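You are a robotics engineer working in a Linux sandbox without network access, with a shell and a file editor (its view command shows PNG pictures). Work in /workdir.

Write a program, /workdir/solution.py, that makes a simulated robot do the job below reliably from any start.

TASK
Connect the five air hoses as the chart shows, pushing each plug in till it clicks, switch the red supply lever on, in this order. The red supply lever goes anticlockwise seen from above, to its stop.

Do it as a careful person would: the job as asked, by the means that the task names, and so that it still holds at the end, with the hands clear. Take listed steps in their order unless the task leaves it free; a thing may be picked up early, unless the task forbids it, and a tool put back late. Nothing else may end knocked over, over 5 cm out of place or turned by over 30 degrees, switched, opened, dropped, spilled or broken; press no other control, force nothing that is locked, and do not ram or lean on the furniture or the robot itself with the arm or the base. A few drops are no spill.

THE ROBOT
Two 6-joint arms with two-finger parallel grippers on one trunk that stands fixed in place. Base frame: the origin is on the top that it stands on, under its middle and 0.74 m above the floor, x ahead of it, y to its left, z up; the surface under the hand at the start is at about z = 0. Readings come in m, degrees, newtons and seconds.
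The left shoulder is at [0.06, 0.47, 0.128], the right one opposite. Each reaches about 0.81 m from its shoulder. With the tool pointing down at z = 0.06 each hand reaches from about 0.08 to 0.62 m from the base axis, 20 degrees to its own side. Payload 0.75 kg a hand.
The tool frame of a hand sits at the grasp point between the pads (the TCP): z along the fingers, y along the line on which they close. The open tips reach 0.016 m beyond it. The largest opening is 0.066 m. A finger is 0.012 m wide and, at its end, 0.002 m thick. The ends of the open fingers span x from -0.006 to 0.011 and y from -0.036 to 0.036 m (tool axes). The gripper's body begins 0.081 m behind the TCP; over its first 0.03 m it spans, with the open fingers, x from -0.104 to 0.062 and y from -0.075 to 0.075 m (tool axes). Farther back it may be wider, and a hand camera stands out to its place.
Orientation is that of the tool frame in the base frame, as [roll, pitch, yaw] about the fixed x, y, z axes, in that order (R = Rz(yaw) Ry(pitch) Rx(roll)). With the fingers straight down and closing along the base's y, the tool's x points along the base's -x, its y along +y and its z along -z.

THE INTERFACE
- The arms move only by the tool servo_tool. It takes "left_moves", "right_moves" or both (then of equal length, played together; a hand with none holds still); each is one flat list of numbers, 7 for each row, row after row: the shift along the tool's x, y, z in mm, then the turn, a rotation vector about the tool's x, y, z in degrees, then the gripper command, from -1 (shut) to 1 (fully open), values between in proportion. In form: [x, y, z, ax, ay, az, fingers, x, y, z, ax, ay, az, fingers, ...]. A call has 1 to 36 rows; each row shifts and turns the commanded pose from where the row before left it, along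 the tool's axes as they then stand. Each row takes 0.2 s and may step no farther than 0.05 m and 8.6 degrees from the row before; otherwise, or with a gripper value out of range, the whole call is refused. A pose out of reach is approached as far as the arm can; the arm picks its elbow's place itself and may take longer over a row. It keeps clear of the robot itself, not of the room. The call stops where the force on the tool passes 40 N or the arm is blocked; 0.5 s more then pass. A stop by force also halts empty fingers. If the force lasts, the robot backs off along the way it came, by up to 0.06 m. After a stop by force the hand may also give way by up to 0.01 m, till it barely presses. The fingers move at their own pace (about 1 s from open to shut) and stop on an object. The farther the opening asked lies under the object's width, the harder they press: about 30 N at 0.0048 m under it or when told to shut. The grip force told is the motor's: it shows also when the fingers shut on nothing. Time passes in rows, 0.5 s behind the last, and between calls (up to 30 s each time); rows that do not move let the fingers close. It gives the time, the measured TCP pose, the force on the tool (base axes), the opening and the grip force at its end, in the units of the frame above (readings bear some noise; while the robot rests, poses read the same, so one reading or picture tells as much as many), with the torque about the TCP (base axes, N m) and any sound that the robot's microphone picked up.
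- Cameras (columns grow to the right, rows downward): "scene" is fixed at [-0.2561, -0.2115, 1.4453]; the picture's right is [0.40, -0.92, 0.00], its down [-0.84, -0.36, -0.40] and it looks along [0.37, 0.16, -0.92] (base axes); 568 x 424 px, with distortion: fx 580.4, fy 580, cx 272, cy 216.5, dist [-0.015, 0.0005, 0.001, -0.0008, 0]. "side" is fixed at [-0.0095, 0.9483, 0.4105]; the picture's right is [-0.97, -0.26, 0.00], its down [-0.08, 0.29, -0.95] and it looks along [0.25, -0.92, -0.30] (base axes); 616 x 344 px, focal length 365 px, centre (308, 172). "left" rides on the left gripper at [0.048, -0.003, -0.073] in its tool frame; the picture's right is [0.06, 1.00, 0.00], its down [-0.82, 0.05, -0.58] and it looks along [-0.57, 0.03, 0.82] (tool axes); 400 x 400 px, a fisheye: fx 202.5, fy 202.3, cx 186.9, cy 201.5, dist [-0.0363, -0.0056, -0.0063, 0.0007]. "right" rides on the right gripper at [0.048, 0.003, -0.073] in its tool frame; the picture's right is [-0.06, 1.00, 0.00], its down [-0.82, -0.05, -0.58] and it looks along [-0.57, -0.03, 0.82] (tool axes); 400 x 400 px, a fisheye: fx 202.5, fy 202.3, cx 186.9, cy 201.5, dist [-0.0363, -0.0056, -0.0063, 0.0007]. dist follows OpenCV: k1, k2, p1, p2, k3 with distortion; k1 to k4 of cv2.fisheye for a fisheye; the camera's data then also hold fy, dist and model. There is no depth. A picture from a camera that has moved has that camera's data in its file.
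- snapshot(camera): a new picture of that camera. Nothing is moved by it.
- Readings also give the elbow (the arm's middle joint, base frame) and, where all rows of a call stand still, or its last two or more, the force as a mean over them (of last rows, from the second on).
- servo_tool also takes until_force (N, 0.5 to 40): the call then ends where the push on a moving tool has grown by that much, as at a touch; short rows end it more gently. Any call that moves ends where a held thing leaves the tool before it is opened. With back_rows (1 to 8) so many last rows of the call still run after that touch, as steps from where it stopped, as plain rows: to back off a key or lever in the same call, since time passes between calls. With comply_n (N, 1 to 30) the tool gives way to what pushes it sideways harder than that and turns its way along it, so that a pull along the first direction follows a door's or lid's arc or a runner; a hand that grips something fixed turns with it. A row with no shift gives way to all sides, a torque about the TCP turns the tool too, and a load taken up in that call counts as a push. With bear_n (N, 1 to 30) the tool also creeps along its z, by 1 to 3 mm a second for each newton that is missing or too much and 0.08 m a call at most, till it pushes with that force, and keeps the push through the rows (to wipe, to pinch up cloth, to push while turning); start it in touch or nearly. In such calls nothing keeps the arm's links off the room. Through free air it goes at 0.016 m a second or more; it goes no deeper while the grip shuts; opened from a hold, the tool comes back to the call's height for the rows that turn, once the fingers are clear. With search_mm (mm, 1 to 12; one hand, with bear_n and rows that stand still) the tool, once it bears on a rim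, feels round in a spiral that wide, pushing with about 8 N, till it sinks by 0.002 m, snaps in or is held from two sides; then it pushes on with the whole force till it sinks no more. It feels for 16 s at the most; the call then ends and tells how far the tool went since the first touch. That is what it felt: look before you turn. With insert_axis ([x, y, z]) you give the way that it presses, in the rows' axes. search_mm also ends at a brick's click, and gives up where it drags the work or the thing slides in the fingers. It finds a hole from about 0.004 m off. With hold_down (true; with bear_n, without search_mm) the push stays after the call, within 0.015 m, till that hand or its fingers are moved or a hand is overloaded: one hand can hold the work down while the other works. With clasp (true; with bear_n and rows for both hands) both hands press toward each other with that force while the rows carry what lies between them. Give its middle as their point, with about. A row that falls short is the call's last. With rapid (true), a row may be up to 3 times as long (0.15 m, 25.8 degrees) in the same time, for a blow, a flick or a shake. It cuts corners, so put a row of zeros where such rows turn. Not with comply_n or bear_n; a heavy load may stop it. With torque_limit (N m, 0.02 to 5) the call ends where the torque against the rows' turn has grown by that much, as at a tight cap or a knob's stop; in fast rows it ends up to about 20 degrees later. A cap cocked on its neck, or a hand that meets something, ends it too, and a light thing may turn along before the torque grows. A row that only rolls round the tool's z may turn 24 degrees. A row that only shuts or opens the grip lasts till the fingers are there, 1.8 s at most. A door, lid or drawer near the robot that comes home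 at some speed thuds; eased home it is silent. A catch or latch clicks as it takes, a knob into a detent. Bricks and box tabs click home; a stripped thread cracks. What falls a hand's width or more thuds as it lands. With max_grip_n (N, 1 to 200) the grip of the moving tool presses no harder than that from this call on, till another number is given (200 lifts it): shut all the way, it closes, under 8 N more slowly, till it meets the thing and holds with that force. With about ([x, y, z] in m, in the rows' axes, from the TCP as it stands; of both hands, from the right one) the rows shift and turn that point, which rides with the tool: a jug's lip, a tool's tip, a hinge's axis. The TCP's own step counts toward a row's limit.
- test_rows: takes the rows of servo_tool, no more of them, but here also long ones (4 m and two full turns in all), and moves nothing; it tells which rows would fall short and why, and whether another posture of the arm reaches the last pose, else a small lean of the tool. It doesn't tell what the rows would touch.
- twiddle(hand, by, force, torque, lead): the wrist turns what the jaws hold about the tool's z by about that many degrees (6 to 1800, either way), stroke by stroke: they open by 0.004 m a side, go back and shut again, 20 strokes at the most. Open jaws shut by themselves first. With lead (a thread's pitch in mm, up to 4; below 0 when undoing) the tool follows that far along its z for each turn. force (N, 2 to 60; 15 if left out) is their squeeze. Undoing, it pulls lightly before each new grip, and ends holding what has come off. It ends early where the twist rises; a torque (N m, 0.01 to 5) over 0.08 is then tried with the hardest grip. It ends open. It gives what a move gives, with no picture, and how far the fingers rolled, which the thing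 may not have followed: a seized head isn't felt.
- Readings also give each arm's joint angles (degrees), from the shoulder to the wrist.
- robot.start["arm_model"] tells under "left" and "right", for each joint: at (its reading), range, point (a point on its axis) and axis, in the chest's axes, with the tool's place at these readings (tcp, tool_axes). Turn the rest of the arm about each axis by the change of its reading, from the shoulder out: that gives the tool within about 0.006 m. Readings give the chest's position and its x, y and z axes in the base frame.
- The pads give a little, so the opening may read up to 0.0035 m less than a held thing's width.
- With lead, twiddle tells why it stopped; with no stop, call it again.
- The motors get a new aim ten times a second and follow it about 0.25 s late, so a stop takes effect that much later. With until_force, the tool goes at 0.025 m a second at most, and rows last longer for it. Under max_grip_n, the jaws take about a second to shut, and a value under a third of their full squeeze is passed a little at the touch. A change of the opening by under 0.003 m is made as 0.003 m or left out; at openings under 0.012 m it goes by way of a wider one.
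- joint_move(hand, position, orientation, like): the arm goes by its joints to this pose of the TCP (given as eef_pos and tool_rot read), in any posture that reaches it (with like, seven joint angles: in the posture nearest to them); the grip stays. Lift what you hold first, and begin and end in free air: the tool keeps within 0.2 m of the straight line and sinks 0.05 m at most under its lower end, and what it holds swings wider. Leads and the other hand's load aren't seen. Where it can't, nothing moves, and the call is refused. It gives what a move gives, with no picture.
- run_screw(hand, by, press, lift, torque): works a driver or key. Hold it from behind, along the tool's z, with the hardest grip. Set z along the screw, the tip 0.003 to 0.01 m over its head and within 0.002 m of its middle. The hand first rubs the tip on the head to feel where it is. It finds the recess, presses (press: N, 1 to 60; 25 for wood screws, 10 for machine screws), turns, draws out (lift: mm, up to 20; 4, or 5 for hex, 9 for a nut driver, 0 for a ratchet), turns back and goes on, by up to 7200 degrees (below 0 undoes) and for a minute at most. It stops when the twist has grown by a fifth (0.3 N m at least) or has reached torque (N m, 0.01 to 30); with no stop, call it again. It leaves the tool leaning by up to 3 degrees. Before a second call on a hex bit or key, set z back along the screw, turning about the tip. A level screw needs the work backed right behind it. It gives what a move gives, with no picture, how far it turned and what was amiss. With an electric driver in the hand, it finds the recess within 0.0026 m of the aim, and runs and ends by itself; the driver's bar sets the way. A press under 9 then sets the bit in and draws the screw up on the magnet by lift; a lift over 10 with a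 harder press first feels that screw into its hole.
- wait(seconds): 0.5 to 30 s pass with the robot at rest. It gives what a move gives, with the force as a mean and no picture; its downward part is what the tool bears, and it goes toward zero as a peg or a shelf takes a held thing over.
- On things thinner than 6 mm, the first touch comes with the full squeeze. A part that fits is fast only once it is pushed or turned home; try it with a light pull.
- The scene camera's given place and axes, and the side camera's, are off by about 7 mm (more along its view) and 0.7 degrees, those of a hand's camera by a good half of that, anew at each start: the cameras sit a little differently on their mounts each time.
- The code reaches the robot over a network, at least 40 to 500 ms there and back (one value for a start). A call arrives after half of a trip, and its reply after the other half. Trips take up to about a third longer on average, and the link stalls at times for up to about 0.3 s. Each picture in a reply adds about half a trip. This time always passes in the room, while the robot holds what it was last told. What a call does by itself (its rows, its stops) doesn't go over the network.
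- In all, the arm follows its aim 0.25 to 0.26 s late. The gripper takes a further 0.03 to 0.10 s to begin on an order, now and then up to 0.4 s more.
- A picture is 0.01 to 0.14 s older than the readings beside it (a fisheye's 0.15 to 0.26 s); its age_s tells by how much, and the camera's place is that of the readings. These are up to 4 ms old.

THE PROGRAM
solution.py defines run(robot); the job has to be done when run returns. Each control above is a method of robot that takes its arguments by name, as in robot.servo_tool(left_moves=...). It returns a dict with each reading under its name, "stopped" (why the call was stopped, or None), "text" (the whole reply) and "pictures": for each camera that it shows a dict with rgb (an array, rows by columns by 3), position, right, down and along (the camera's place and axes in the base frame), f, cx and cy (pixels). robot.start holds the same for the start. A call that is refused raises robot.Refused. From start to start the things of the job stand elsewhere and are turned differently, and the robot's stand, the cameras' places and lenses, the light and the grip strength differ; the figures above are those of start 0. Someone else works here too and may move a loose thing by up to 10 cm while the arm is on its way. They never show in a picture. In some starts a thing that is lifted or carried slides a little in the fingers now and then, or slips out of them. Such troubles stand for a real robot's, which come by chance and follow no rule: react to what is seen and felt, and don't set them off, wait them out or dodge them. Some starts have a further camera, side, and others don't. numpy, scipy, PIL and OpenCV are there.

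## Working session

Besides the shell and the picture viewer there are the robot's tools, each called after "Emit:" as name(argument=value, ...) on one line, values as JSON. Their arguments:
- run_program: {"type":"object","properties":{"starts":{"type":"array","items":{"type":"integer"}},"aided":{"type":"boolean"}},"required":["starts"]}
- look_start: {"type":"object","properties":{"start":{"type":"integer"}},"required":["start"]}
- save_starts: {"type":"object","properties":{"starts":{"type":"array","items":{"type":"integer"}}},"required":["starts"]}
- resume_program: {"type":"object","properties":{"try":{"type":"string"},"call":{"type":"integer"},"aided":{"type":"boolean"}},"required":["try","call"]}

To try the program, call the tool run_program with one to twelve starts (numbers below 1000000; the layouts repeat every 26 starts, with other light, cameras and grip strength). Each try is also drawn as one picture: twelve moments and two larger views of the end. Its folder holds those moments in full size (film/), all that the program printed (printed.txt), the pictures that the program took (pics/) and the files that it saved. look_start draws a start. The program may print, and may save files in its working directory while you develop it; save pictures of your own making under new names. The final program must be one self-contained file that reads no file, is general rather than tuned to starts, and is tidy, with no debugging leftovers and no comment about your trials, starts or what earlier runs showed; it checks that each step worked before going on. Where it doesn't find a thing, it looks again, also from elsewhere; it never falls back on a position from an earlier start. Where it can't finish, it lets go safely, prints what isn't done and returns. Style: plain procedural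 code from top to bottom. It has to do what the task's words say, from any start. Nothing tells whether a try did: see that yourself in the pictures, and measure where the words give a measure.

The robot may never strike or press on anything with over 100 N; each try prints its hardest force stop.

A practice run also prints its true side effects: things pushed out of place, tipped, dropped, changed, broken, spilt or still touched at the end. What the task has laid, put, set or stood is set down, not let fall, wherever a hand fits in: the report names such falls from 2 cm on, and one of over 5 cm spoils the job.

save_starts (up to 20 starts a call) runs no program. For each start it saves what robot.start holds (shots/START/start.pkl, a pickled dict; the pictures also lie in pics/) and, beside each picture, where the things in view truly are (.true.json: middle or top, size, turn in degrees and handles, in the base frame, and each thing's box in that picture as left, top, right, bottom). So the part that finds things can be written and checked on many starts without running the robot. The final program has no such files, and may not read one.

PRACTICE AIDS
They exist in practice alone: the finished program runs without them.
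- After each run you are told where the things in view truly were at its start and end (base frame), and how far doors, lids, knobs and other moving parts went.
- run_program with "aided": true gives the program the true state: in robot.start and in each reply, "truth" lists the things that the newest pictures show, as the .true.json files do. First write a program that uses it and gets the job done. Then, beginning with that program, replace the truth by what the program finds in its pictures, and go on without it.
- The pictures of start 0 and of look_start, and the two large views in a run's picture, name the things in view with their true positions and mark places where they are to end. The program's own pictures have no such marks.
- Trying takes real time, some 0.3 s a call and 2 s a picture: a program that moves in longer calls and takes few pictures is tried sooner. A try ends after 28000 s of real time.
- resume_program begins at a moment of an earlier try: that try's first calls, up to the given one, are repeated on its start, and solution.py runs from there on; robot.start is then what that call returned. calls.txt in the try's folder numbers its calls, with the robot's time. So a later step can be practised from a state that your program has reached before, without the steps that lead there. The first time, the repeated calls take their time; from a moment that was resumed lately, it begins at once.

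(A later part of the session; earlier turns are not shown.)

Emit:
run_program(starts=[0,8,9,12,14,15,17,18,19], aided=true)

```text
start 0: the program ran to its end; ended at 1228 s after 853 calls; force stops 1, the hardest at 40 N; side effects: none; picture: runs/021_start0/film.png
truly, at the start (base frame, m): green air hose middle [0.302, 0.149, 0.003]; green hose plug middle [0.281, 0.33, 0.008], turned 100.0 degrees; green hose plug middle [0.316, -0.033, 0.008], turned -90.0 degrees; blue air hose middle [0.259, -0.111, 0.007]; blue hose plug middle [0.277, 0.071, 0.008], turned 177.0 degrees; blue hose plug middle [0.215, -0.289, 0.008], turned -14.0 degrees; yellow air hose middle [0.125, 0.202, 0.003]; yellow hose plug middle [0.167, 0.38, 0.008], turned 33.0 degrees; yellow hose plug middle [0.083, 0.023, 0.008], turned 47.0 degrees; red air hose middle [0.266, 0.301, 0.003]; red hose plug middle [0.271, 0.484, 0.008], turned 57.0 degrees; red hose plug middle [0.261, 0.119, 0.008], turned 42.0 degrees; black air hose middle [0.265, -0.135, 0.003]; black hose plug middle [0.25, 0.046, 0.008], turned 128.0 degrees; black hose plug middle [0.284, -0.315, 0.008], turned 79.0 degrees; red supply lever middle [0.419, 0.155, 0.09], turned to 0.0 degrees (shut 0.0, open 90.0)
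truly, at the end (base frame, m): green air hose middle [0.263, 0.235, 0.024]; green hose plug middle [0.362, 0.264, 0.045], turned -168.0 degrees; green hose plug middle [0.362, 0.194, 0.045], turned -16.0 degrees; blue air hose middle [0.333, 0.125, 0.067]; blue hose plug middle [0.362, 0.144, 0.045], turned 89.0 degrees; blue hose plug middle [0.362, 0.027, 0.045], turned 90.0 degrees; yellow air hose middle [0.284, 0.194, 0.035]; yellow hose plug middle [0.361, 0.309, 0.045], turned -77.0 degrees; yellow hose plug middle [0.362, 0.074, 0.045], turned 77.0 degrees; red air hose middle [0.341, -0.102, 0.078]; red hose plug middle [0.362, -0.019, 0.045], turned 81.0 degrees; red hose plug middle [0.362, -0.139, 0.045], turned 90.0 degrees; black air hose middle [0.278, -0.15, 0.02]; black hose plug middle [0.362, -0.066, 0.045], turned -124.0 degrees; black hose plug middle [0.362, -0.253, 0.045], turned 69.0 degrees; red supply lever middle [0.433, 0.169, 0.09], turned to 90.0 degrees (shut 0.0, open 90.0)
truly, parts that move: red supply lever turns from 0 (shut) to 90 (open) degrees: 0 at the start, 0 to 90 on the way, 90 at the end
seated 11 notseated 1 stops 2 | All five hoses are connected and the supply is on. | cpu 63 wall 2386 rss 303

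start 8: the program ran to its end; ended at 1563 s after 916 calls; force stops 3, the hardest at 43 N; side effects: none; picture: runs/021_start8/film.png
truly, at the start (base frame, m): green air hose middle [0.296, 0.268, 0.003]; green hose plug middle [0.286, 0.451, 0.008], turned 113.0 degrees; green hose plug middle [0.306, 0.085, 0.008], turned 37.0 degrees; blue air hose middle [0.156, -0.121, 0.003]; blue hose plug middle [0.111, 0.056, 0.008], turned 86.0 degrees; blue hose plug middle [0.204, -0.297, 0.008], turned 61.0 degrees; yellow air hose middle [0.132, 0.098, 0.003]; yellow hose plug middle [0.107, 0.278, 0.008], turned 38.0 degrees; yellow hose plug middle [0.189, -0.075, 0.008], turned 57.0 degrees; red air hose middle [0.273, 0.113, 0.004]; red hose plug middle [0.326, 0.288, 0.008], turned 72.0 degrees; red hose plug middle [0.221, -0.063, 0.008], turned 120.0 degrees; black air hose middle [0.299, -0.23, 0.003]; black hose plug middle [0.278, -0.049, 0.008], turned 102.0 degrees; black hose plug middle [0.32, -0.412, 0.008], turned 44.0 degrees; red supply lever middle [0.419, 0.155, 0.09], turned to 0.0 degrees (shut 0.0, open 90.0)
truly, at the end (base frame, m): green air hose middle [0.264, 0.225, 0.022]; green hose plug middle [0.362, 0.264, 0.045], turned 103.0 degrees; green hose plug middle [0.362, 0.194, 0.045], turned 87.0 degrees; blue air hose middle [0.263, 0.093, 0.033]; blue hose plug middle [0.362, 0.144, 0.045], turned 90.0 degrees; blue hose plug middle [0.362, 0.027, 0.045], turned 90.0 degrees; yellow air hose middle [0.29, 0.187, 0.046]; yellow hose plug middle [0.362, 0.074, 0.045], turned -90.0 degrees; yellow hose plug middle [0.362, 0.309, 0.045], turned 90.0 degrees; red air hose middle [0.181, 0.04, 0.006]; red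 hose plug middle [0.223, 0.111, 0.009], turned -106.0 degrees; red hose plug middle [0.285, -0.09, 0.009], turned -123.0 degrees; black air hose middle [0.272, -0.155, 0.029]; black hose plug middle [0.362, -0.066, 0.045], turned -129.0 degrees; black hose plug middle [0.361, -0.253, 0.045], turned -148.0 degrees; red supply lever middle [0.433, 0.169, 0.09], turned to 90.0 degrees (shut 0.0, open 90.0)
truly, parts that move: red supply lever turns from 0 (shut) to 90 (open) degrees: 0 at the start, 0 to 90 on the way, 90 at the end
seated 9 notseated 0 stops 7 | All five hoses are connected and the supply is on. | cpu 75 wall 2833 rss 331

start 9: the program ran to its end; ended at 1124 s after 781 calls; force stops 0; side effects: none; picture: runs/021_start9/film.png
truly, at the start (base frame, m): green air hose middle [0.309, 0.304, 0.003]; green hose plug middle [0.291, 0.487, 0.008], turned 101.0 degrees; green hose plug middle [0.326, 0.122, 0.008], turned 43.0 degrees; blue air hose middle [0.122, -0.162, 0.003]; blue hose plug middle [0.089, 0.018, 0.008], turned 77.0 degrees; blue hose plug middle [0.155, -0.342, 0.008], turned 47.0 degrees; yellow air hose middle [0.168, 0.201, 0.003]; yellow hose plug middle [0.172, 0.384, 0.008], turned 44.0 degrees; yellow hose plug middle [0.165, 0.018, 0.008], turned 57.0 degrees; red air hose middle [0.149, 0.135, 0.003]; red hose plug middle [0.143, 0.318, 0.008], turned 61.0 degrees; red hose plug middle [0.155, -0.048, 0.008], turned 46.0 degrees; black air hose middle [0.229, -0.233, 0.003]; black hose plug middle [0.245, -0.05, 0.008], turned 90.0 degrees; black hose plug middle [0.213, -0.415, 0.008], turned 33.0 degrees; red supply lever middle [0.419, 0.155, 0.09], turned to 0.0 degrees (shut 0.0,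 open 90.0)
truly, at the end (base frame, m): green air hose middle [0.263, 0.234, 0.024]; green hose plug middle [0.362, 0.264, 0.045], turned -95.0 degrees; green hose plug middle [0.362, 0.194, 0.045], turned -84.0 degrees; blue air hose middle [0.265, 0.096, 0.026]; blue hose plug middle [0.362, 0.027, 0.045], turned -92.0 degrees; blue hose plug middle [0.359, 0.144, 0.045], turned 92.0 degrees; yellow air hose middle [0.328, 0.189, 0.043]; yellow hose plug middle [0.362, 0.309, 0.045], turned -104.0 degrees; yellow hose plug middle [0.362, 0.074, 0.045], turned 88.0 degrees; red air hose middle [0.267, -0.069, 0.027]; red hose plug middle [0.362, -0.019, 0.045], turned 103.0 degrees; red hose plug middle [0.362, -0.139, 0.045], turned -165.0 degrees; black air hose middle [0.272, -0.157, 0.03]; black hose plug middle [0.362, -0.066, 0.045], turned 90.0 degrees; black hose plug middle [0.362, -0.253, 0.045], turned 90.0 degrees; red supply lever middle [0.419, 0.155, 0.09], turned to 0.0 degrees (shut 0.0, open 90.0)
truly, parts that move: red supply lever turns from 0 (shut) to 90 (open) degrees: 0 at the start, 0 to 0 on the way, 0 at the end
seated 9 notseated 0 stops 8 | Not done: not connected: blue hose to SUPPLY P2; the supply lever is left off | cpu 50 wall 1992 rss 289

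start 12: the program ran to its end; ended at 1635 s after 844 calls; force stops 0; side effects: none; picture: runs/021_start12/film.png
truly, at the start (base frame, m): green air hose middle [0.218, 0.233, 0.003]; green hose plug middle [0.235, 0.415, 0.008], turned 90.0 degrees; green hose plug middle [0.201, 0.051, 0.008], turned 32.0 degrees; blue air hose middle [0.184, -0.305, 0.003]; blue hose plug middle [0.185, -0.122, 0.008], turned 67.0 degrees; blue hose plug middle [0.183, -0.488, 0.008], turned 37.0 degrees; yellow air hose middle [0.2, 0.346, 0.003]; yellow hose plug middle [0.236, 0.525, 0.008], turned 35.0 degrees; yellow hose plug middle [0.163, 0.166, 0.008], turned 49.0 degrees; red air hose middle [0.041, 0.133, 0.003]; red hose plug middle [0.011, 0.313, 0.008], turned 69.0 degrees; red hose plug middle [0.07, -0.048, 0.008], turned 54.0 degrees; black air hose middle [0.125, -0.172, 0.003]; black hose plug middle [0.126, 0.011, 0.008], turned 95.0 degrees; black hose plug middle [0.124, -0.355, 0.008], turned 37.0 degrees; red supply lever middle [0.319, 0.155, 0.09], turned to 0.0 degrees (shut 0.0, open 90.0)
truly, at the end (base frame, m): green air hose middle [0.125, 0.167, 0.017]; green hose plug middle [0.262, 0.264, 0.045], turned 90.0 degrees; green hose plug middle [0.025, 0.017, 0.01], turned -26.0 degrees; blue air hose middle [0.159, 0.026, 0.022]; blue hose plug middle [0.262, 0.144, 0.045], turned -66.0 degrees; blue hose plug middle [0.152, -0.149, 0.008], turned 101.0 degrees; yellow air hose middle [0.187, 0.193, 0.028]; yellow hose plug middle [0.261, 0.309, 0.045], turned 91.0 degrees; yellow hose plug middle [0.262, 0.074, 0.045], turned 91.0 degrees; red air hose middle [0.077, 0.022, 0.005]; red hose plug middle [0.16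, -0.018, 0.008], turned -114.0 degrees; red hose plug middle [0.091, -0.109, 0.008], turned -151.0 degrees; black air hose middle [0.175, -0.153, 0.023]; black hose plug middle [0.262, -0.066, 0.045], turned 124.0 degrees; black hose plug middle [0.262, -0.253, 0.045], turned 90.0 degrees; red supply lever middle [0.319, 0.155, 0.09], turned to 0.0 degrees (shut 0.0, open 90.0)
truly, parts that move: red supply lever turns from 0 (shut) to 90 (open) degrees: 0 at the start, 0 to 0 on the way, 0 at the end
seated 6 notseated 0 stops 0 | Not done: not connected: green hose to SUPPLY P1, blue hose to MAIN 1, red hose to MAIN 4, red hose to CYLINDER A; the supply lever is left off | cpu 117 wall 2641 rss 376

start 14: the program ran to its end; ended at 1083 s after 707 calls; force stops 1, the hardest at 55 N; side effects: none; picture: runs/021_start14/film.png
truly, at the start (base frame, m): green air hose middle [0.298, 0.225, 0.003]; green hose plug middle [0.304, 0.408, 0.008], turned 93.0 degrees; green hose plug middle [0.291, 0.043, 0.008], turned 36.0 degrees; blue air hose middle [0.256, -0.259, 0.003]; blue hose plug middle [0.309, -0.083, 0.008], turned -139.0 degrees; blue hose plug middle [0.197, -0.433, 0.008], turned -112.0 degrees; yellow air hose middle [0.171, 0.126, 0.003]; yellow hose plug middle [0.163, 0.309, 0.008], turned 37.0 degrees; yellow hose plug middle [0.18, -0.057, 0.008], turned 51.0 degrees; red air hose middle [0.245, 0.235, 0.003]; red hose plug middle [0.258, 0.417, 0.008], turned 55.0 degrees; red hose plug middle [0.232, 0.052, 0.008], turned 40.0 degrees; black air hose middle [0.233, -0.172, 0.005]; black hose plug middle [0.193, 0.006, 0.008], turned -175.0 degrees; black hose plug middle [0.27, -0.351, 0.008], turned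 65.0 degrees; red supply lever middle [0.419, 0.155, 0.09], turned to 0.0 degrees (shut 0.0, open 90.0)
truly, at the end (base frame, m): green air hose middle [0.263, 0.232, 0.024]; green hose plug middle [0.362, 0.264, 0.045], turned 102.0 degrees; green hose plug middle [0.362, 0.194, 0.045], turned 93.0 degrees; blue air hose middle [0.263, 0.089, 0.031]; blue hose plug middle [0.362, 0.144, 0.045], turned 90.0 degrees; blue hose plug middle [0.362, 0.027, 0.045], turned 92.0 degrees; yellow air hose middle [0.284, 0.194, 0.034]; yellow hose plug middle [0.362, 0.309, 0.045], turned -61.0 degrees; yellow hose plug middle [0.362, 0.074, 0.045], turned 53.0 degrees; red air hose middle [0.269, -0.081, 0.03]; red hose plug middle [0.362, -0.019, 0.045], turned 104.0 degrees; red hose plug middle [0.362, -0.139, 0.045], turned -91.0 degrees; black air hose middle [0.273, -0.157, 0.026]; black hose plug middle [0.362, -0.066, 0.045], turned 106.0 degrees; black hose plug middle [0.362, -0.253, 0.045], turned 49.0 degrees; red supply lever middle [0.433, 0.169, 0.09], turned to 90.0 degrees (shut 0.0, open 90.0)
truly, parts that move: red supply lever turns from 0 (shut) to 90 (open) degrees: 0 at the start, 0 to 90 on the way, 90 at the end
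seated 10 notseated 1 stops 3 | All five hoses are connected and the supply is on. | cpu 50 wall 1936 rss 268

start 15: the program ran to its end; ended at 1019 s after 581 calls; force stops 0; side effects: none; picture: runs/021_start15/film.png
truly, at the start (base frame, m): green air hose middle [0.329, 0.269, 0.003]; green hose plug middle [0.319, 0.452, 0.008], turned 98.0 degrees; green hose plug middle [0.338, 0.087, 0.008], turned 41.0 degrees; blue air hose middle [0.12, -0.135, 0.003]; blue hose plug middle [0.139, 0.047, 0.008], turned 61.0 degrees; blue hose plug middle [0.1, -0.317, 0.008], turned 31.0 degrees; yellow air hose middle [0.187, 0.238, 0.003]; yellow hose plug middle [0.181, 0.421, 0.008], turned 48.0 degrees; yellow hose plug middle [0.193, 0.055, 0.008], turned 62.0 degrees; red air hose middle [0.264, 0.227, 0.003]; red hose plug middle [0.238, 0.408, 0.008], turned 68.0 degrees; red hose plug middle [0.289, 0.046, 0.008], turned 53.0 degrees; black air hose middle [0.318, -0.23, 0.003]; black hose plug middle [0.344, -0.049, 0.008], turned 87.0 degrees; black hose plug middle [0.291, -0.411, 0.008], turned 29.0 degrees; red supply lever middle [0.419, 0.155, 0.09], turned to 0.0 degrees (shut 0.0, open 90.0)
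truly, at the end (base frame, m): green air hose middle [0.264, 0.23, 0.022]; green hose plug middle [0.362, 0.264, 0.045], turned 155.0 degrees; green hose plug middle [0.362, 0.194, 0.045], turned -89.0 degrees; blue air hose middle [0.264, 0.094, 0.029]; blue hose plug middle [0.362, 0.144, 0.045], turned -34.0 degrees; blue hose plug middle [0.362, 0.027, 0.045], turned 90.0 degrees; yellow air hose middle [0.288, 0.195, 0.034]; yellow hose plug middle [0.362, 0.309, 0.045], turned 92.0 degrees; yellow hose plug middle [0.362, 0.074, 0.045], turned 88.0 degrees; red air hose middle [0.265, -0.075, 0.027]; red hose plug middle [0.362, -0.019, 0.045], turned -75.0 degrees; red hose plug middle [0.362, -0.139, 0.045], turned -89.0 degrees; black air hose middle [0.274, -0.155, 0.027]; black hose plug middle [0.362, -0.066, 0.045], turned -91.0 degrees; black hose plug middle [0.362, -0.253, 0.045], turned -123.0 degrees; red supply lever middle [0.433, 0.169, 0.09], turned to 90.0 degrees (shut 0.0, open 90.0)
truly, parts that move: red supply lever turns from 0 (shut) to 90 (open) degrees: 0 at the start, 0 to 90 on the way, 90 at the end
seated 10 notseated 0 stops 3 | All five hoses are connected and the supply is on. | cpu 44 wall 1750 rss 280

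start 17: the program ran to its end; ended at 884 s after 663 calls; force stops 0; side effects: none; picture: runs/021_start17/film.png
truly, at the start (base frame, m): green air hose middle [0.324, 0.143, 0.003]; green hose plug middle [0.327, 0.326, 0.008], turned 41.0 degrees; green hose plug middle [0.315, -0.04, 0.008], turned 74.0 degrees; blue air hose middle [0.119, -0.096, 0.003]; blue hose plug middle [0.092, 0.085, 0.008], turned 75.0 degrees; blue hose plug middle [0.147, -0.277, 0.008], turned 45.0 degrees; yellow air hose middle [0.297, 0.302, 0.004]; yellow hose plug middle [0.25, 0.479, 0.008], turned 10.0 degrees; yellow hose plug middle [0.346, 0.126, 0.008], turned 105.0 degrees; red air hose middle [0.18, 0.165, 0.003]; red hose plug middle [0.22, 0.344, 0.008], turned 47.0 degrees; red hose plug middle [0.141, -0.014, 0.008], turned 32.0 degrees; black air hose middle [0.256, -0.2, 0.003]; black hose plug middle [0.231, -0.019, 0.008], turned 103.0 degrees; black hose plug middle [0.28, -0.381, 0.008], turned 45.0 degrees; red supply lever middle [0.419, 0.155, 0.09], turned to 0.0 degrees (shut 0.0, open 90.0)
truly, at the end (base frame, m): green air hose middle [0.263, 0.226, 0.024]; green hose plug middle [0.362, 0.264, 0.045], turned -94.0 degrees; green hose plug middle [0.362, 0.194, 0.045], turned 69.0 degrees; blue air hose middle [0.265, 0.092, 0.029]; blue hose plug middle [0.362, 0.144, 0.045], turned -3.0 degrees; blue hose plug middle [0.362, 0.027, 0.045], turned -93.0 degrees; yellow air hose middle [0.284, 0.195, 0.033]; yellow hose plug middle [0.362, 0.309, 0.045], turned 90.0 degrees; yellow hose plug middle [0.362, 0.074, 0.045], turned 90.0 degrees; red air hose middle [0.266, -0.07, 0.028]; red hose plug middle [0.36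, -0.019, 0.045], turned 92.0 degrees; red hose plug middle [0.362, -0.139, 0.045], turned 90.0 degrees; black air hose middle [0.273, -0.156, 0.028]; black hose plug middle [0.362, -0.066, 0.045], turned -139.0 degrees; black hose plug middle [0.362, -0.253, 0.045], turned -158.0 degrees; red supply lever middle [0.433, 0.169, 0.09], turned to 90.0 degrees (shut 0.0, open 90.0)
truly, parts that move: red supply lever turns from 0 (shut) to 90 (open) degrees: 0 at the start, 0 to 90 on the way, 90 at the end
seated 10 notseated 0 stops 3 | All five hoses are connected and the supply is on. | cpu 46 wall 1589 rss 273

start 18: the program ran to its end; ended at 1575 s after 743 calls; force stops 0; side effects: none; picture: runs/021_start18/film.png
truly, at the start (base frame, m): green air hose middle [0.307, 0.167, 0.003]; green hose plug middle [0.296, 0.35, 0.008], turned 98.0 degrees; green hose plug middle [0.318, -0.016, 0.008], turned 41.0 degrees; blue air hose middle [0.275, -0.361, 0.003]; blue hose plug middle [0.222, -0.186, 0.008], turned -37.0 degrees; blue hose plug middle [0.33, -0.536, 0.008], turned 5.0 degrees; yellow air hose middle [0.174, 0.094, 0.003]; yellow hose plug middle [0.13, 0.269, 0.008], turned 102.0 degrees; yellow hose plug middle [0.208, -0.082, 0.008], turned 129.0 degrees; red air hose middle [0.195, 0.111, 0.005]; red hose plug middle [0.206, 0.291, 0.008], turned 44.0 degrees; red hose plug middle [0.144, -0.064, 0.008], turned 36.0 degrees; black air hose middle [0.276, -0.199, 0.003]; black hose plug middle [0.255, -0.017, 0.008], turned 168.0 degrees; black hose plug middle [0.305, -0.38, 0.008], turned 6.0 degrees; red supply lever middle [0.419, 0.105, 0.09], turned to 0.0 degrees (shut 0.0, open 90.0)
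truly, at the end (base frame, m): green air hose middle [0.272, 0.142, 0.015]; green hose plug middle [0.362, 0.214, 0.045], turned -100.0 degrees; green hose plug middle [0.355, 0.021, 0.008], turned 64.0 degrees; blue air hose middle [0.212, -0.198, 0.003]; blue hose plug middle [0.216, -0.022, 0.008], turned 100.0 degrees; blue hose plug middle [0.258, -0.374, 0.008], turned 45.0 degrees; yellow air hose middle [0.285, 0.137, 0.031]; yellow hose plug middle [0.362, 0.259, 0.045], turned 101.0 degrees; yellow hose plug middle [0.362, 0.024, 0.045], turned 100.0 degrees; red air hose middle [0.26, -0.061, 0.019]; red hose plug middle [0.247, 0.104, 0.01], turned 30.0 degrees; red hose plug middle [0.184, -0.219, 0.008], turned 135.0 degrees; black air hose middle [0.273, -0.203, 0.029]; black hose plug middle [0.362, -0.116, 0.045], turned 98.0 degrees; black hose plug middle [0.362, -0.303, 0.045], turned 90.0 degrees; red supply lever middle [0.419, 0.105, 0.09], turned to 0.0 degrees (shut 0.0, open 90.0)
truly, parts that move: red supply lever turns from 0 (shut) to 90 (open) degrees: 0 at the start, 0 to 0 on the way, 0 at the end
seated 5 notseated 0 stops 1 | Not done: not connected: green hose to SUPPLY P1, blue hose to SUPPLY P2, blue hose to MAIN 1, red hose to MAIN 4, red hose to CYLINDER A; the supply  | cpu 91 wall 2267 rss 366

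start 19: the program ran to its end; ended at 1143 s after 720 calls; force stops 0; side effects: none; picture: runs/021_start19/film.png
truly, at the start (base frame, m): green air hose middle [0.312, 0.216, 0.003]; green hose plug middle [0.293, 0.398, 0.008], turned 101.0 degrees; green hose plug middle [0.33, 0.034, 0.008], turned 44.0 degrees; blue air hose middle [0.228, -0.296, 0.005]; blue hose plug middle [0.247, -0.114, 0.008], turned 33.0 degrees; blue hose plug middle [0.231, -0.479, 0.008], turned 180.0 degrees; yellow air hose middle [0.219, 0.309, 0.005]; yellow hose plug middle [0.268, 0.485, 0.008], turned 107.0 degrees; yellow hose plug middle [0.169, 0.134, 0.008], turned 38.0 degrees; red air hose middle [0.223, 0.23, 0.003]; red hose plug middle [0.202, 0.411, 0.008], turned 80.0 degrees; red hose plug middle [0.243, 0.049, 0.008], turned 60.0 degrees; black air hose middle [0.228, -0.238, 0.003]; black hose plug middle [0.174, -0.065, 0.008], turned 108.0 degrees; black hose plug middle [0.276, -0.413, 0.008], turned 80.0 degrees; red supply lever middle [0.419, 0.155, 0.09], turned to 0.0 degrees (shut 0.0, open 90.0)
truly, at the end (base frame, m): green air hose middle [0.262, 0.235, 0.027]; green hose plug middle [0.362, 0.264, 0.045], turned 103.0 degrees; green hose plug middle [0.362, 0.194, 0.045], turned 88.0 degrees; blue air hose middle [0.265, 0.094, 0.028]; blue hose plug middle [0.362, 0.144, 0.045], turned -24.0 degrees; blue hose plug middle [0.362, 0.027, 0.045], turned 94.0 degrees; yellow air hose middle [0.306, 0.239, 0.024]; yellow hose plug middle [0.362, 0.309, 0.045], turned -90.0 degrees; yellow hose plug middle [0.363, 0.238, 0.017], turned -84.0 degrees; red air hose middle [0.265, -0.071, 0.028]; red hose plug middle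 [0.362, -0.019, 0.045], turned -88.0 degrees; red hose plug middle [0.362, -0.139, 0.045], turned -112.0 degrees; black air hose middle [0.273, -0.156, 0.027]; black hose plug middle [0.362, -0.066, 0.045], turned 119.0 degrees; black hose plug middle [0.361, -0.253, 0.045], turned -159.0 degrees; red supply lever middle [0.419, 0.155, 0.09], turned to 0.0 degrees (shut 0.0, open 90.0)
truly, parts that move: red supply lever turns from 0 (shut) to 90 (open) degrees: 0 at the start, 0 to 0 on the way, 0 at the end
seated 10 notseated 0 stops 1 | Not done: not connected: yellow hose to MAIN 14; the supply lever is left off | cpu 49 wall 1957 rss 290
```

```bash
cd /workdir; cat > summ.py <<'E'
# compact story of a run: one line for each move
import sys,re
for f in sys.argv[1:]:
    print('==',f); L=open(f'/workdir/runs/{f}/dev.txt').read().splitlines(); cur=''; pics=[]; last=''; pre=''; presses=[]
    def flush_press():
        global cur,presses
        if presses and max(p[0] for p in presses)>0:
            m=max(presses,key=lambda p:p[0]); cur+=' P(%d%s,%.0f%s)'%(m[0],'r'*any(p[3] for p in presses),max(p[1] for p in presses),'!' if presses[-1][2] else '')
        presses=[]
    for l in L:
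        s=l.strip()
        if s.startswith('press'):
            g=re.match(r'press \S+ (\d+) \[\s*(\S+)',s); presses.append((int(g[1]),float(g[2]),'SNAP' in s,'ROCK' in s)); continue
        if s.startswith('[pic'): last=s.split()[1]; continue
        if not s.startswith('STOPPED'): flush_press()
        if re.match(r'\d+ (left|right)',s):
            print(cur); s=re.sub(r'array|grasp |cost |\(|\)|\[|\]|,','',s); s=re.sub(r'\s+',' ',s); s=re.sub(r'\b0\.','.',s); s=re.sub(r'(\d)\. ',r'\1 ',s); s=re.sub(r' \.0(38|31|26) ',' ',s)
            s=re.sub(r'(\.\d\d)\d',r'\1',s)
            cur=pre+'#'+last+' '+s.split(' ',1)[1].replace('left','L').replace('right','R').replace('SUPPLY ','').replace('CYLINDER ','C').replace('START ','S').replace('MAIN ','M'); pre=''
        elif s.startswith('look'): pre+='' if s.split()[1]=='3' else 'k'+s.split()[1]+' '
        elif s.startswith('closer'): pre+='(gone %s #%s) '%(s.split()[1],last) if s.endswith('None') else ''
        elif s.startswith('down'):
            g=re.search(r'gap (\S+).*?(width (\S+))? ?lifted (\S+)',s); cur+=(' w%s/%s'%(g[3],g[4]) if g and not 16.5<float(g[4])<17.5 else '') if g else ' '+s[:40]
        elif s.startswith('held'):
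            g=re.search(r'\] \[\s*(\S+)\s+(\S+)',s); cur+=' h%s(%s)'%(last,'%.0f'%float(g[2]) if 'True' in s else 'UNSEEN')
        elif s.startswith('STOPPED'): cur+=' <%s>'%('b' if 'block' in s else 'short' if 'short' in s else 'F'+''.join(re.findall(r'(\d+) N',s)[:1]) if 'force' in s else 'left')
        elif s.startswith('NOT'): cur+=' FAIL'
        elif s.startswith('not seen'): cur+=' notseen#%s %s'%(last,s[9:])
        elif s.startswith('again'): cur+=' again'+s[5:]
        elif s.startswith('pinch'): cur+=' pinch'+s.split()[1]
        elif s.startswith('inspect'):
            w=s.split(); cur+=' i%s=%s'%(w[1],w[2]) + ('#'+last if w[2]=='None' or float(w[2])>2 else '') if w[2]=='None' or float(w[2])>1.2 else '.'
        elif 'come out' in s: cur+=' OUT'
        elif s.startswith(('Not done','All five','Traceback','lever now','Look','The lever')): cur+=' | '+s[:50]
    print(cur)
E
python3 summ.py 021_start8 021_start9 021_start19 021_start17 021_start0 | cut -c1-260
```

```text
== 021_start8

k5 #57 R red .21 -.05 75 . 10 .7 -6.5 -> .24 -.36 -96
#77 L blue .10 .04 90 12 10 2.3 1.1 -> P2 w14.7/14.7 h91(10) P(23,16!)
k4 #134 L blue .13 -.10 -105 . 10 2.1 1.7 -> M1 h148(10) P(18,16!)
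k4 #176 L green .26 .28 80 . 10 .6 1.5 -> S1 h190(10) P(13,10) i1=7.3#214 again 17.0 P(23,16!).
k4 #244 L green .27 -.02 -57 . 10 8.0 18.0 -> P1 PINNED notseen#252 score 0.38 body 1.00 hose 0.00
k4 #270 L green .27 -.02 -76 . 10 5.0 15.0 -> P1 PINNED notseen#278 score 0.42 body 1.00 hose 0.00
k4 #296 L green .27 -.02 -83 . . 6.8 16.8 -> P1 PINNED notseen#303 score 0.45 body 1.00 hose 0.10
k4 #321 L green .26 -.02 -89 . 20 7.1 17.1 -> P1 PINNED notseen#328 score 0.39 body 1.00 hose 0.00
k4 #347 L green .26 -.02 -70 . 20 7.2 17.2 -> P1 PINNED notseen#354 score 0.40 body 1.00 hose 0.10
k4 #373 L green .26 -.02 -69 -12 . 8.1 18.1 -> P1 PINNED w16.5/16.5 h387(-2) P(23,17!)
k4 #414 R black .26 -.07 105 . 10 .3 .3 -> M2 h428(10) P(13,10) i7=7.2#445 again 17.0 P(23,16!).
#471 R black .27 -.34 -68 . 10 .5 .5 -> CB h485(10) P(18,16!)
#509 L red .29 .21 55 . 10 2.6 1.2 -> M4 w14.9/14.9 h523(15) <b> <b> <b> P(28r,21) i6=None#544 i6=None#546 i6=9.9#548 again 0.0 i6=None#563 i6=None#565 i6=10.4#567 again 0.0 i6=None#582 i6=None#584 i6=10.0#586 again 0.0 i6=None#601 i6=None#603 i6=10.4#605
#613 R red .14 -.16 -84 . 10 .9 -.2 -> CA h627(10) P(23,16!)
#653 L yellow .09 .27 -263 -12 10 1.0 -1.2 -> M14 w16.3/14.9 h668(11) P(23,15!)
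#693 L yellow .20 -.08 90 . -15 2.3 -2.7 -> .22 .30 45 <F40> <short>
#715 L yellow .20 -.01 78 . 10 3.0 -1.3 -> .22 .30 45 <F43>
#736 L yellow .19 -.01 69 . 10 2.8 7.7 -> .22 .30 45 <F40>
#757 L yellow .18 -.01 -119 . 10 .0 5.9 -> 'TUG' .21 .03 -.08 .07 pinch1.1
(gone yellow #774) #782 L yellow .18 -.01 59 . 10 1.0 7.3 -> 'TUG' .22 .03 -.08 .07 pinch1.1
#797 L yellow .18 -.01 -134 . 10 3.2 8.8 -> 'TUG' .22 .02 -.1 .04 pinch1.0
#812 L yellow .18 -.01 48 . . 5.8 12.1 -> 'TUG' .23 .02 -.11 .1  pinch0.6
#828 L yellow .18 -.01 25 . 10 9.0 16.5 -> 'TUG' .23 .02 -.11 .1  pinch1.9
#844 L yellow .07 .08 10 . -15 1.0 6.7 -> .22 .30 45
#864 L yellow .19 .30 112 . 10 .1 -.9 -> S2 h878(11) P(23,15!) | lever now 91.5 | All five hoses are connected and the supply is on.
== 021_start9

#49 R black .21 -.40 -95 -12 10 1.7 -.5 -> CB w16.5/16.5 h63(10) P(23r,21!)
#89 R black .24 -.01 51 . 10 .4 .4 -> M2 h104(10) P(13,11) i7=6.0#121 again 17.0 P(18,15!).
#146 L red .14 .30 90 . 20 .8 -.4 -> M4 h160(20) P(4,-0) h176(18) <b> P(23,16!)
k7 #231 R red .15 -.17 -78 . 10 .6 .6 -> CA h245(10) P(23,17!)
k7 #300 L green .29 .47 94 . 10 .2 1.3 -> S1 h314(10) P(13,10) i1=6.3#338 again 17.0 P(23,16!).
#364 L green .33 .12 4 . 10 2.1 -.9 -> P1 h378(10) P(23r,19!)
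k7 #420 R blue .15 -.33 -81 -12 20 2.1 -.6 -> .25 .03 8 w16.5/16.5 <short>
#440 L yellow .17 .37 -83 -12 -15 2.6 .5 -> .25 .36 74 w16.5/16.5
#460 L yellow .25 .36 71 . 10 .0 .0 -> S2 h474(10) P(23,16!)
#499 L yellow .17 .04 -113 . 10 .9 .9 -> M14 h513(11) P(23,14!)
#538 L blue .31 .02 -11 . 20 3.1 1.9 -> P2 h552(20) P(32r,20) i3=3.6#574 again 16.2 <b> P(32r,17) i3=2.8#595 again 15.4 <b> P(32r,14) i3=3.2#617 again 14.9 <b> P(32r,14) i3=3.1#639
#647 L blue .00 .16 -190 . 10 .0 .0 -> M1 h661(10) P(23,16!)... i3=3.0#700 again 14.6 <b> P(32r,14) i3=3.1#721 again 14.3 <b> P(32r,13) i3=2.9#743 again 13.5 <b> P(32r,15) i3=2.8#765...... | Not done: not connected: blue hose to SUPPLY P2; t
== 021_start19

#49 R blue .24 -.12 82 . 10 .3 -2.2 -> .17 .03 61
k7 #83 R black .17 -.07 107 . 10 .0 .0 -> M2 h97(10) P(13,10) i7=6.3#114 again 16.7 P(23,14!).
#141 R black .24 -.34 -82 . 10 .4 .4 -> CB h155(10) P(18,17!)
#179 R red .24 .05 -85 . . 1.0 -.3 -> CA h193(0) P(18,17!)
#217 R red .18 .14 124 -12 20 4.2 1.2 -> M4 w16.0/16.0 h232(20) <b> P(23,17!)
#257 L yellow .28 .21 102 . 10 .1 1.2 -> S2 h271(10) P(23r,17!)
#297 L yellow .21 .04 -138 . 10 1.9 5.6 -> .13 .10 -91
#317 L yellow .12 .10 -129 . 10 1.2 5.2 -> M14 w14.8/14.8 h331(10) P(23,14!)
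#356 L green .29 .38 94 . 10 .3 1.5 -> S1 h370(10) P(13,11) i1=5.9#387 again 16.7 P(23,16!).
#413 L green .32 .06 -13 -12 20 6.0 -.2 -> P1 w16.3/15.6 h428(23) P(23r,31) i2=7.8#462 again 16.7 P(23r,18!).
#489 R blue .2 -.31 -75 . 10 .6 1.3 -> M1 h503(10) P(18,16!)
#527 L blue .17 .15 56 . 10 1.1 1.1 -> P2 h541(10) P(23,16!).... i4=None#568 i4=None#570 i4=None#572 OUT..... | Not done: not connected: yellow hose to MAIN 14; t
== 021_start17

#49 R black .28 -.37 -83 . 10 .3 .3 -> CB h63(10) P(23,18!)
#95 R black .24 -.00 58 . 10 .3 4.2 -> .07 -.1 120
#115 R black .07 -.09 123 . 10 .0 4.0 -> M2 h129(10) P(13,11) i7=6.2#146 again 16.8 P(23,16!).
#172 L green .32 -.03 -93 . 10 .6 -2.1 -> .18 -.09 -111
#192 R red .14 -.00 -94 -12 10 2.2 -.6 -> CA w16.2/16.2 h206(10) P(23,17!)
#245 R red .16 .11 106 . 20 .5 -1.5 -> M4 h259(20) P(4,0) h275(20) P(4,1) h291(20) P(4,-0) h307(19) <b> <b> P(23r,13!)
#347 L green .31 .23 67 . 10 2.9 4.8 -> S1 h361(4) P(13,10) i1=6.3#378 again 16.8 P(23,16!).
#404 L green .19 -.00 -95 . 10 .5 .5 -> P1 h418(1) h424(0) P(23,16!)
#449 L yellow .25 .47 101 . 10 .0 -.4 -> S2 h463(11) P(23r,17!)
#489 L yellow .23 .05 -86 . 10 .2 .2 -> M14 h503(10) P(23,16!)
#528 L blue .09 .07 -83 . 10 .2 -.7 -> .22 .06 78
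#548 R blue .15 -.27 -86 . 10 1.1 1.9 -> M1 h562(10) <b> P(23,16!)
#587 L blue .23 .15 29 . 10 1.2 1.2 -> P2 h601(10) P(23,16!)...... i6=1.6... | lever now 91.5 | All five hoses are connected and the supply is on.
== 021_start0

#49 L green .31 -.02 -89 . 10 .4 -.6 -> P1 h63(10) P(23,16!)
#88 L green .3 .37 13 . 10 1.2 1.2 -> S1 h102(10) P(13,10) i1=6.4#119 again 17.0 P(18,16!).
#148 R black .28 -.30 -92 . 10 .4 .5 -> CB h162(10) P(4,1) h178(10) P(23,15!)
#203 R black .25 .03 84 . 10 5.7 5.5 -> M2 h217(-1) h223(-1) P(4,1) h239(-14) h245(-16) P(4,1) h261(-16) P(4,1) h277(-16) P(4,0) h293(-16) FAIL
#309 R black .13 -.04 93 . 10 .0 1.0 -> M2 h323(10) P(13,10) i7=5.9#354 again 17.0 P(23,16!).
#382 L red .26 .47 87 . 10 .4 .6 -> M4 h396(10) <b> P(23,16!)
#421 R red .33 .1 34 12 20 6.1 -.9 -> CA w15.6/15.2 h435(20) P(18,14!)
#459 L blue .30 .05 66 . 10 .7 4.3 -> .25 .03 83
#479 L yellow .08 .02 -103 -12 10 2.9 .8 -> .13 -.06 -94
#499 L yellow .15 .29 91 . 10 .0 -.5 -> S2 h513(10) P(18,15!)
#537 L yellow .14 .06 -113 . 10 .2 .2 -> M14 h551(10) P(18,15!)
#575 L blue .25 .02 84 . 10 .0 4.8 -> .21 .06 54
#596 R blue .22 -.27 -99 . 10 1.3 -.1 -> M1 h610(10) P(18,16!)
#634 L blue .33 .03 -117 12 10 8.0 16.6 -> 'TUG' .32 -.06 -.14 .05 PINNED <F40>
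(gone blue #650) #660 R blue .35 .01 44 . 10 5.3 28.0 -> 'TUG' .32 -.07 -.14 .05 PINNED pinch3.0
#678 L blue .28 -.01 4 . 10 .7 -.9 -> P2 h692(11) P(23r,18!)....... i7=None#732 i7=None#734 i7=None#736 OUT..
k4 #752 R black .22 .00 46 . 10 .6 -.7 -> M2 h766(17) P(13,10) i7=7.0#783 again 17.0 P(23,15!).......... i9=1.3 | lever now 92.5 | All five hoses are connected and the supply is on.
```

```bash
cd /workdir && wc -l src/*.py && ls runs | tail -30
```

```text
  356 src/10_head.py
  400 src/20_vision.py
  158 src/30_calib.py
  326 src/40_plan.py
  476 src/50_act.py
   60 src/60_lever.py
   41 src/70_main.py
 1817 total
016_start6
016_start7
017_start12
017_start18
017_start19
017_start22
017_start24
018_start0
019_start2
020_start0
020_start10
020_start11
020_start12
020_start13
020_start14
020_start15
020_start16
020_start2
020_start5
020_start8
020_start9
021_start0
021_start12
021_start14
021_start15
021_start17
021_start18
021_start19
021_start8
021_start9
```

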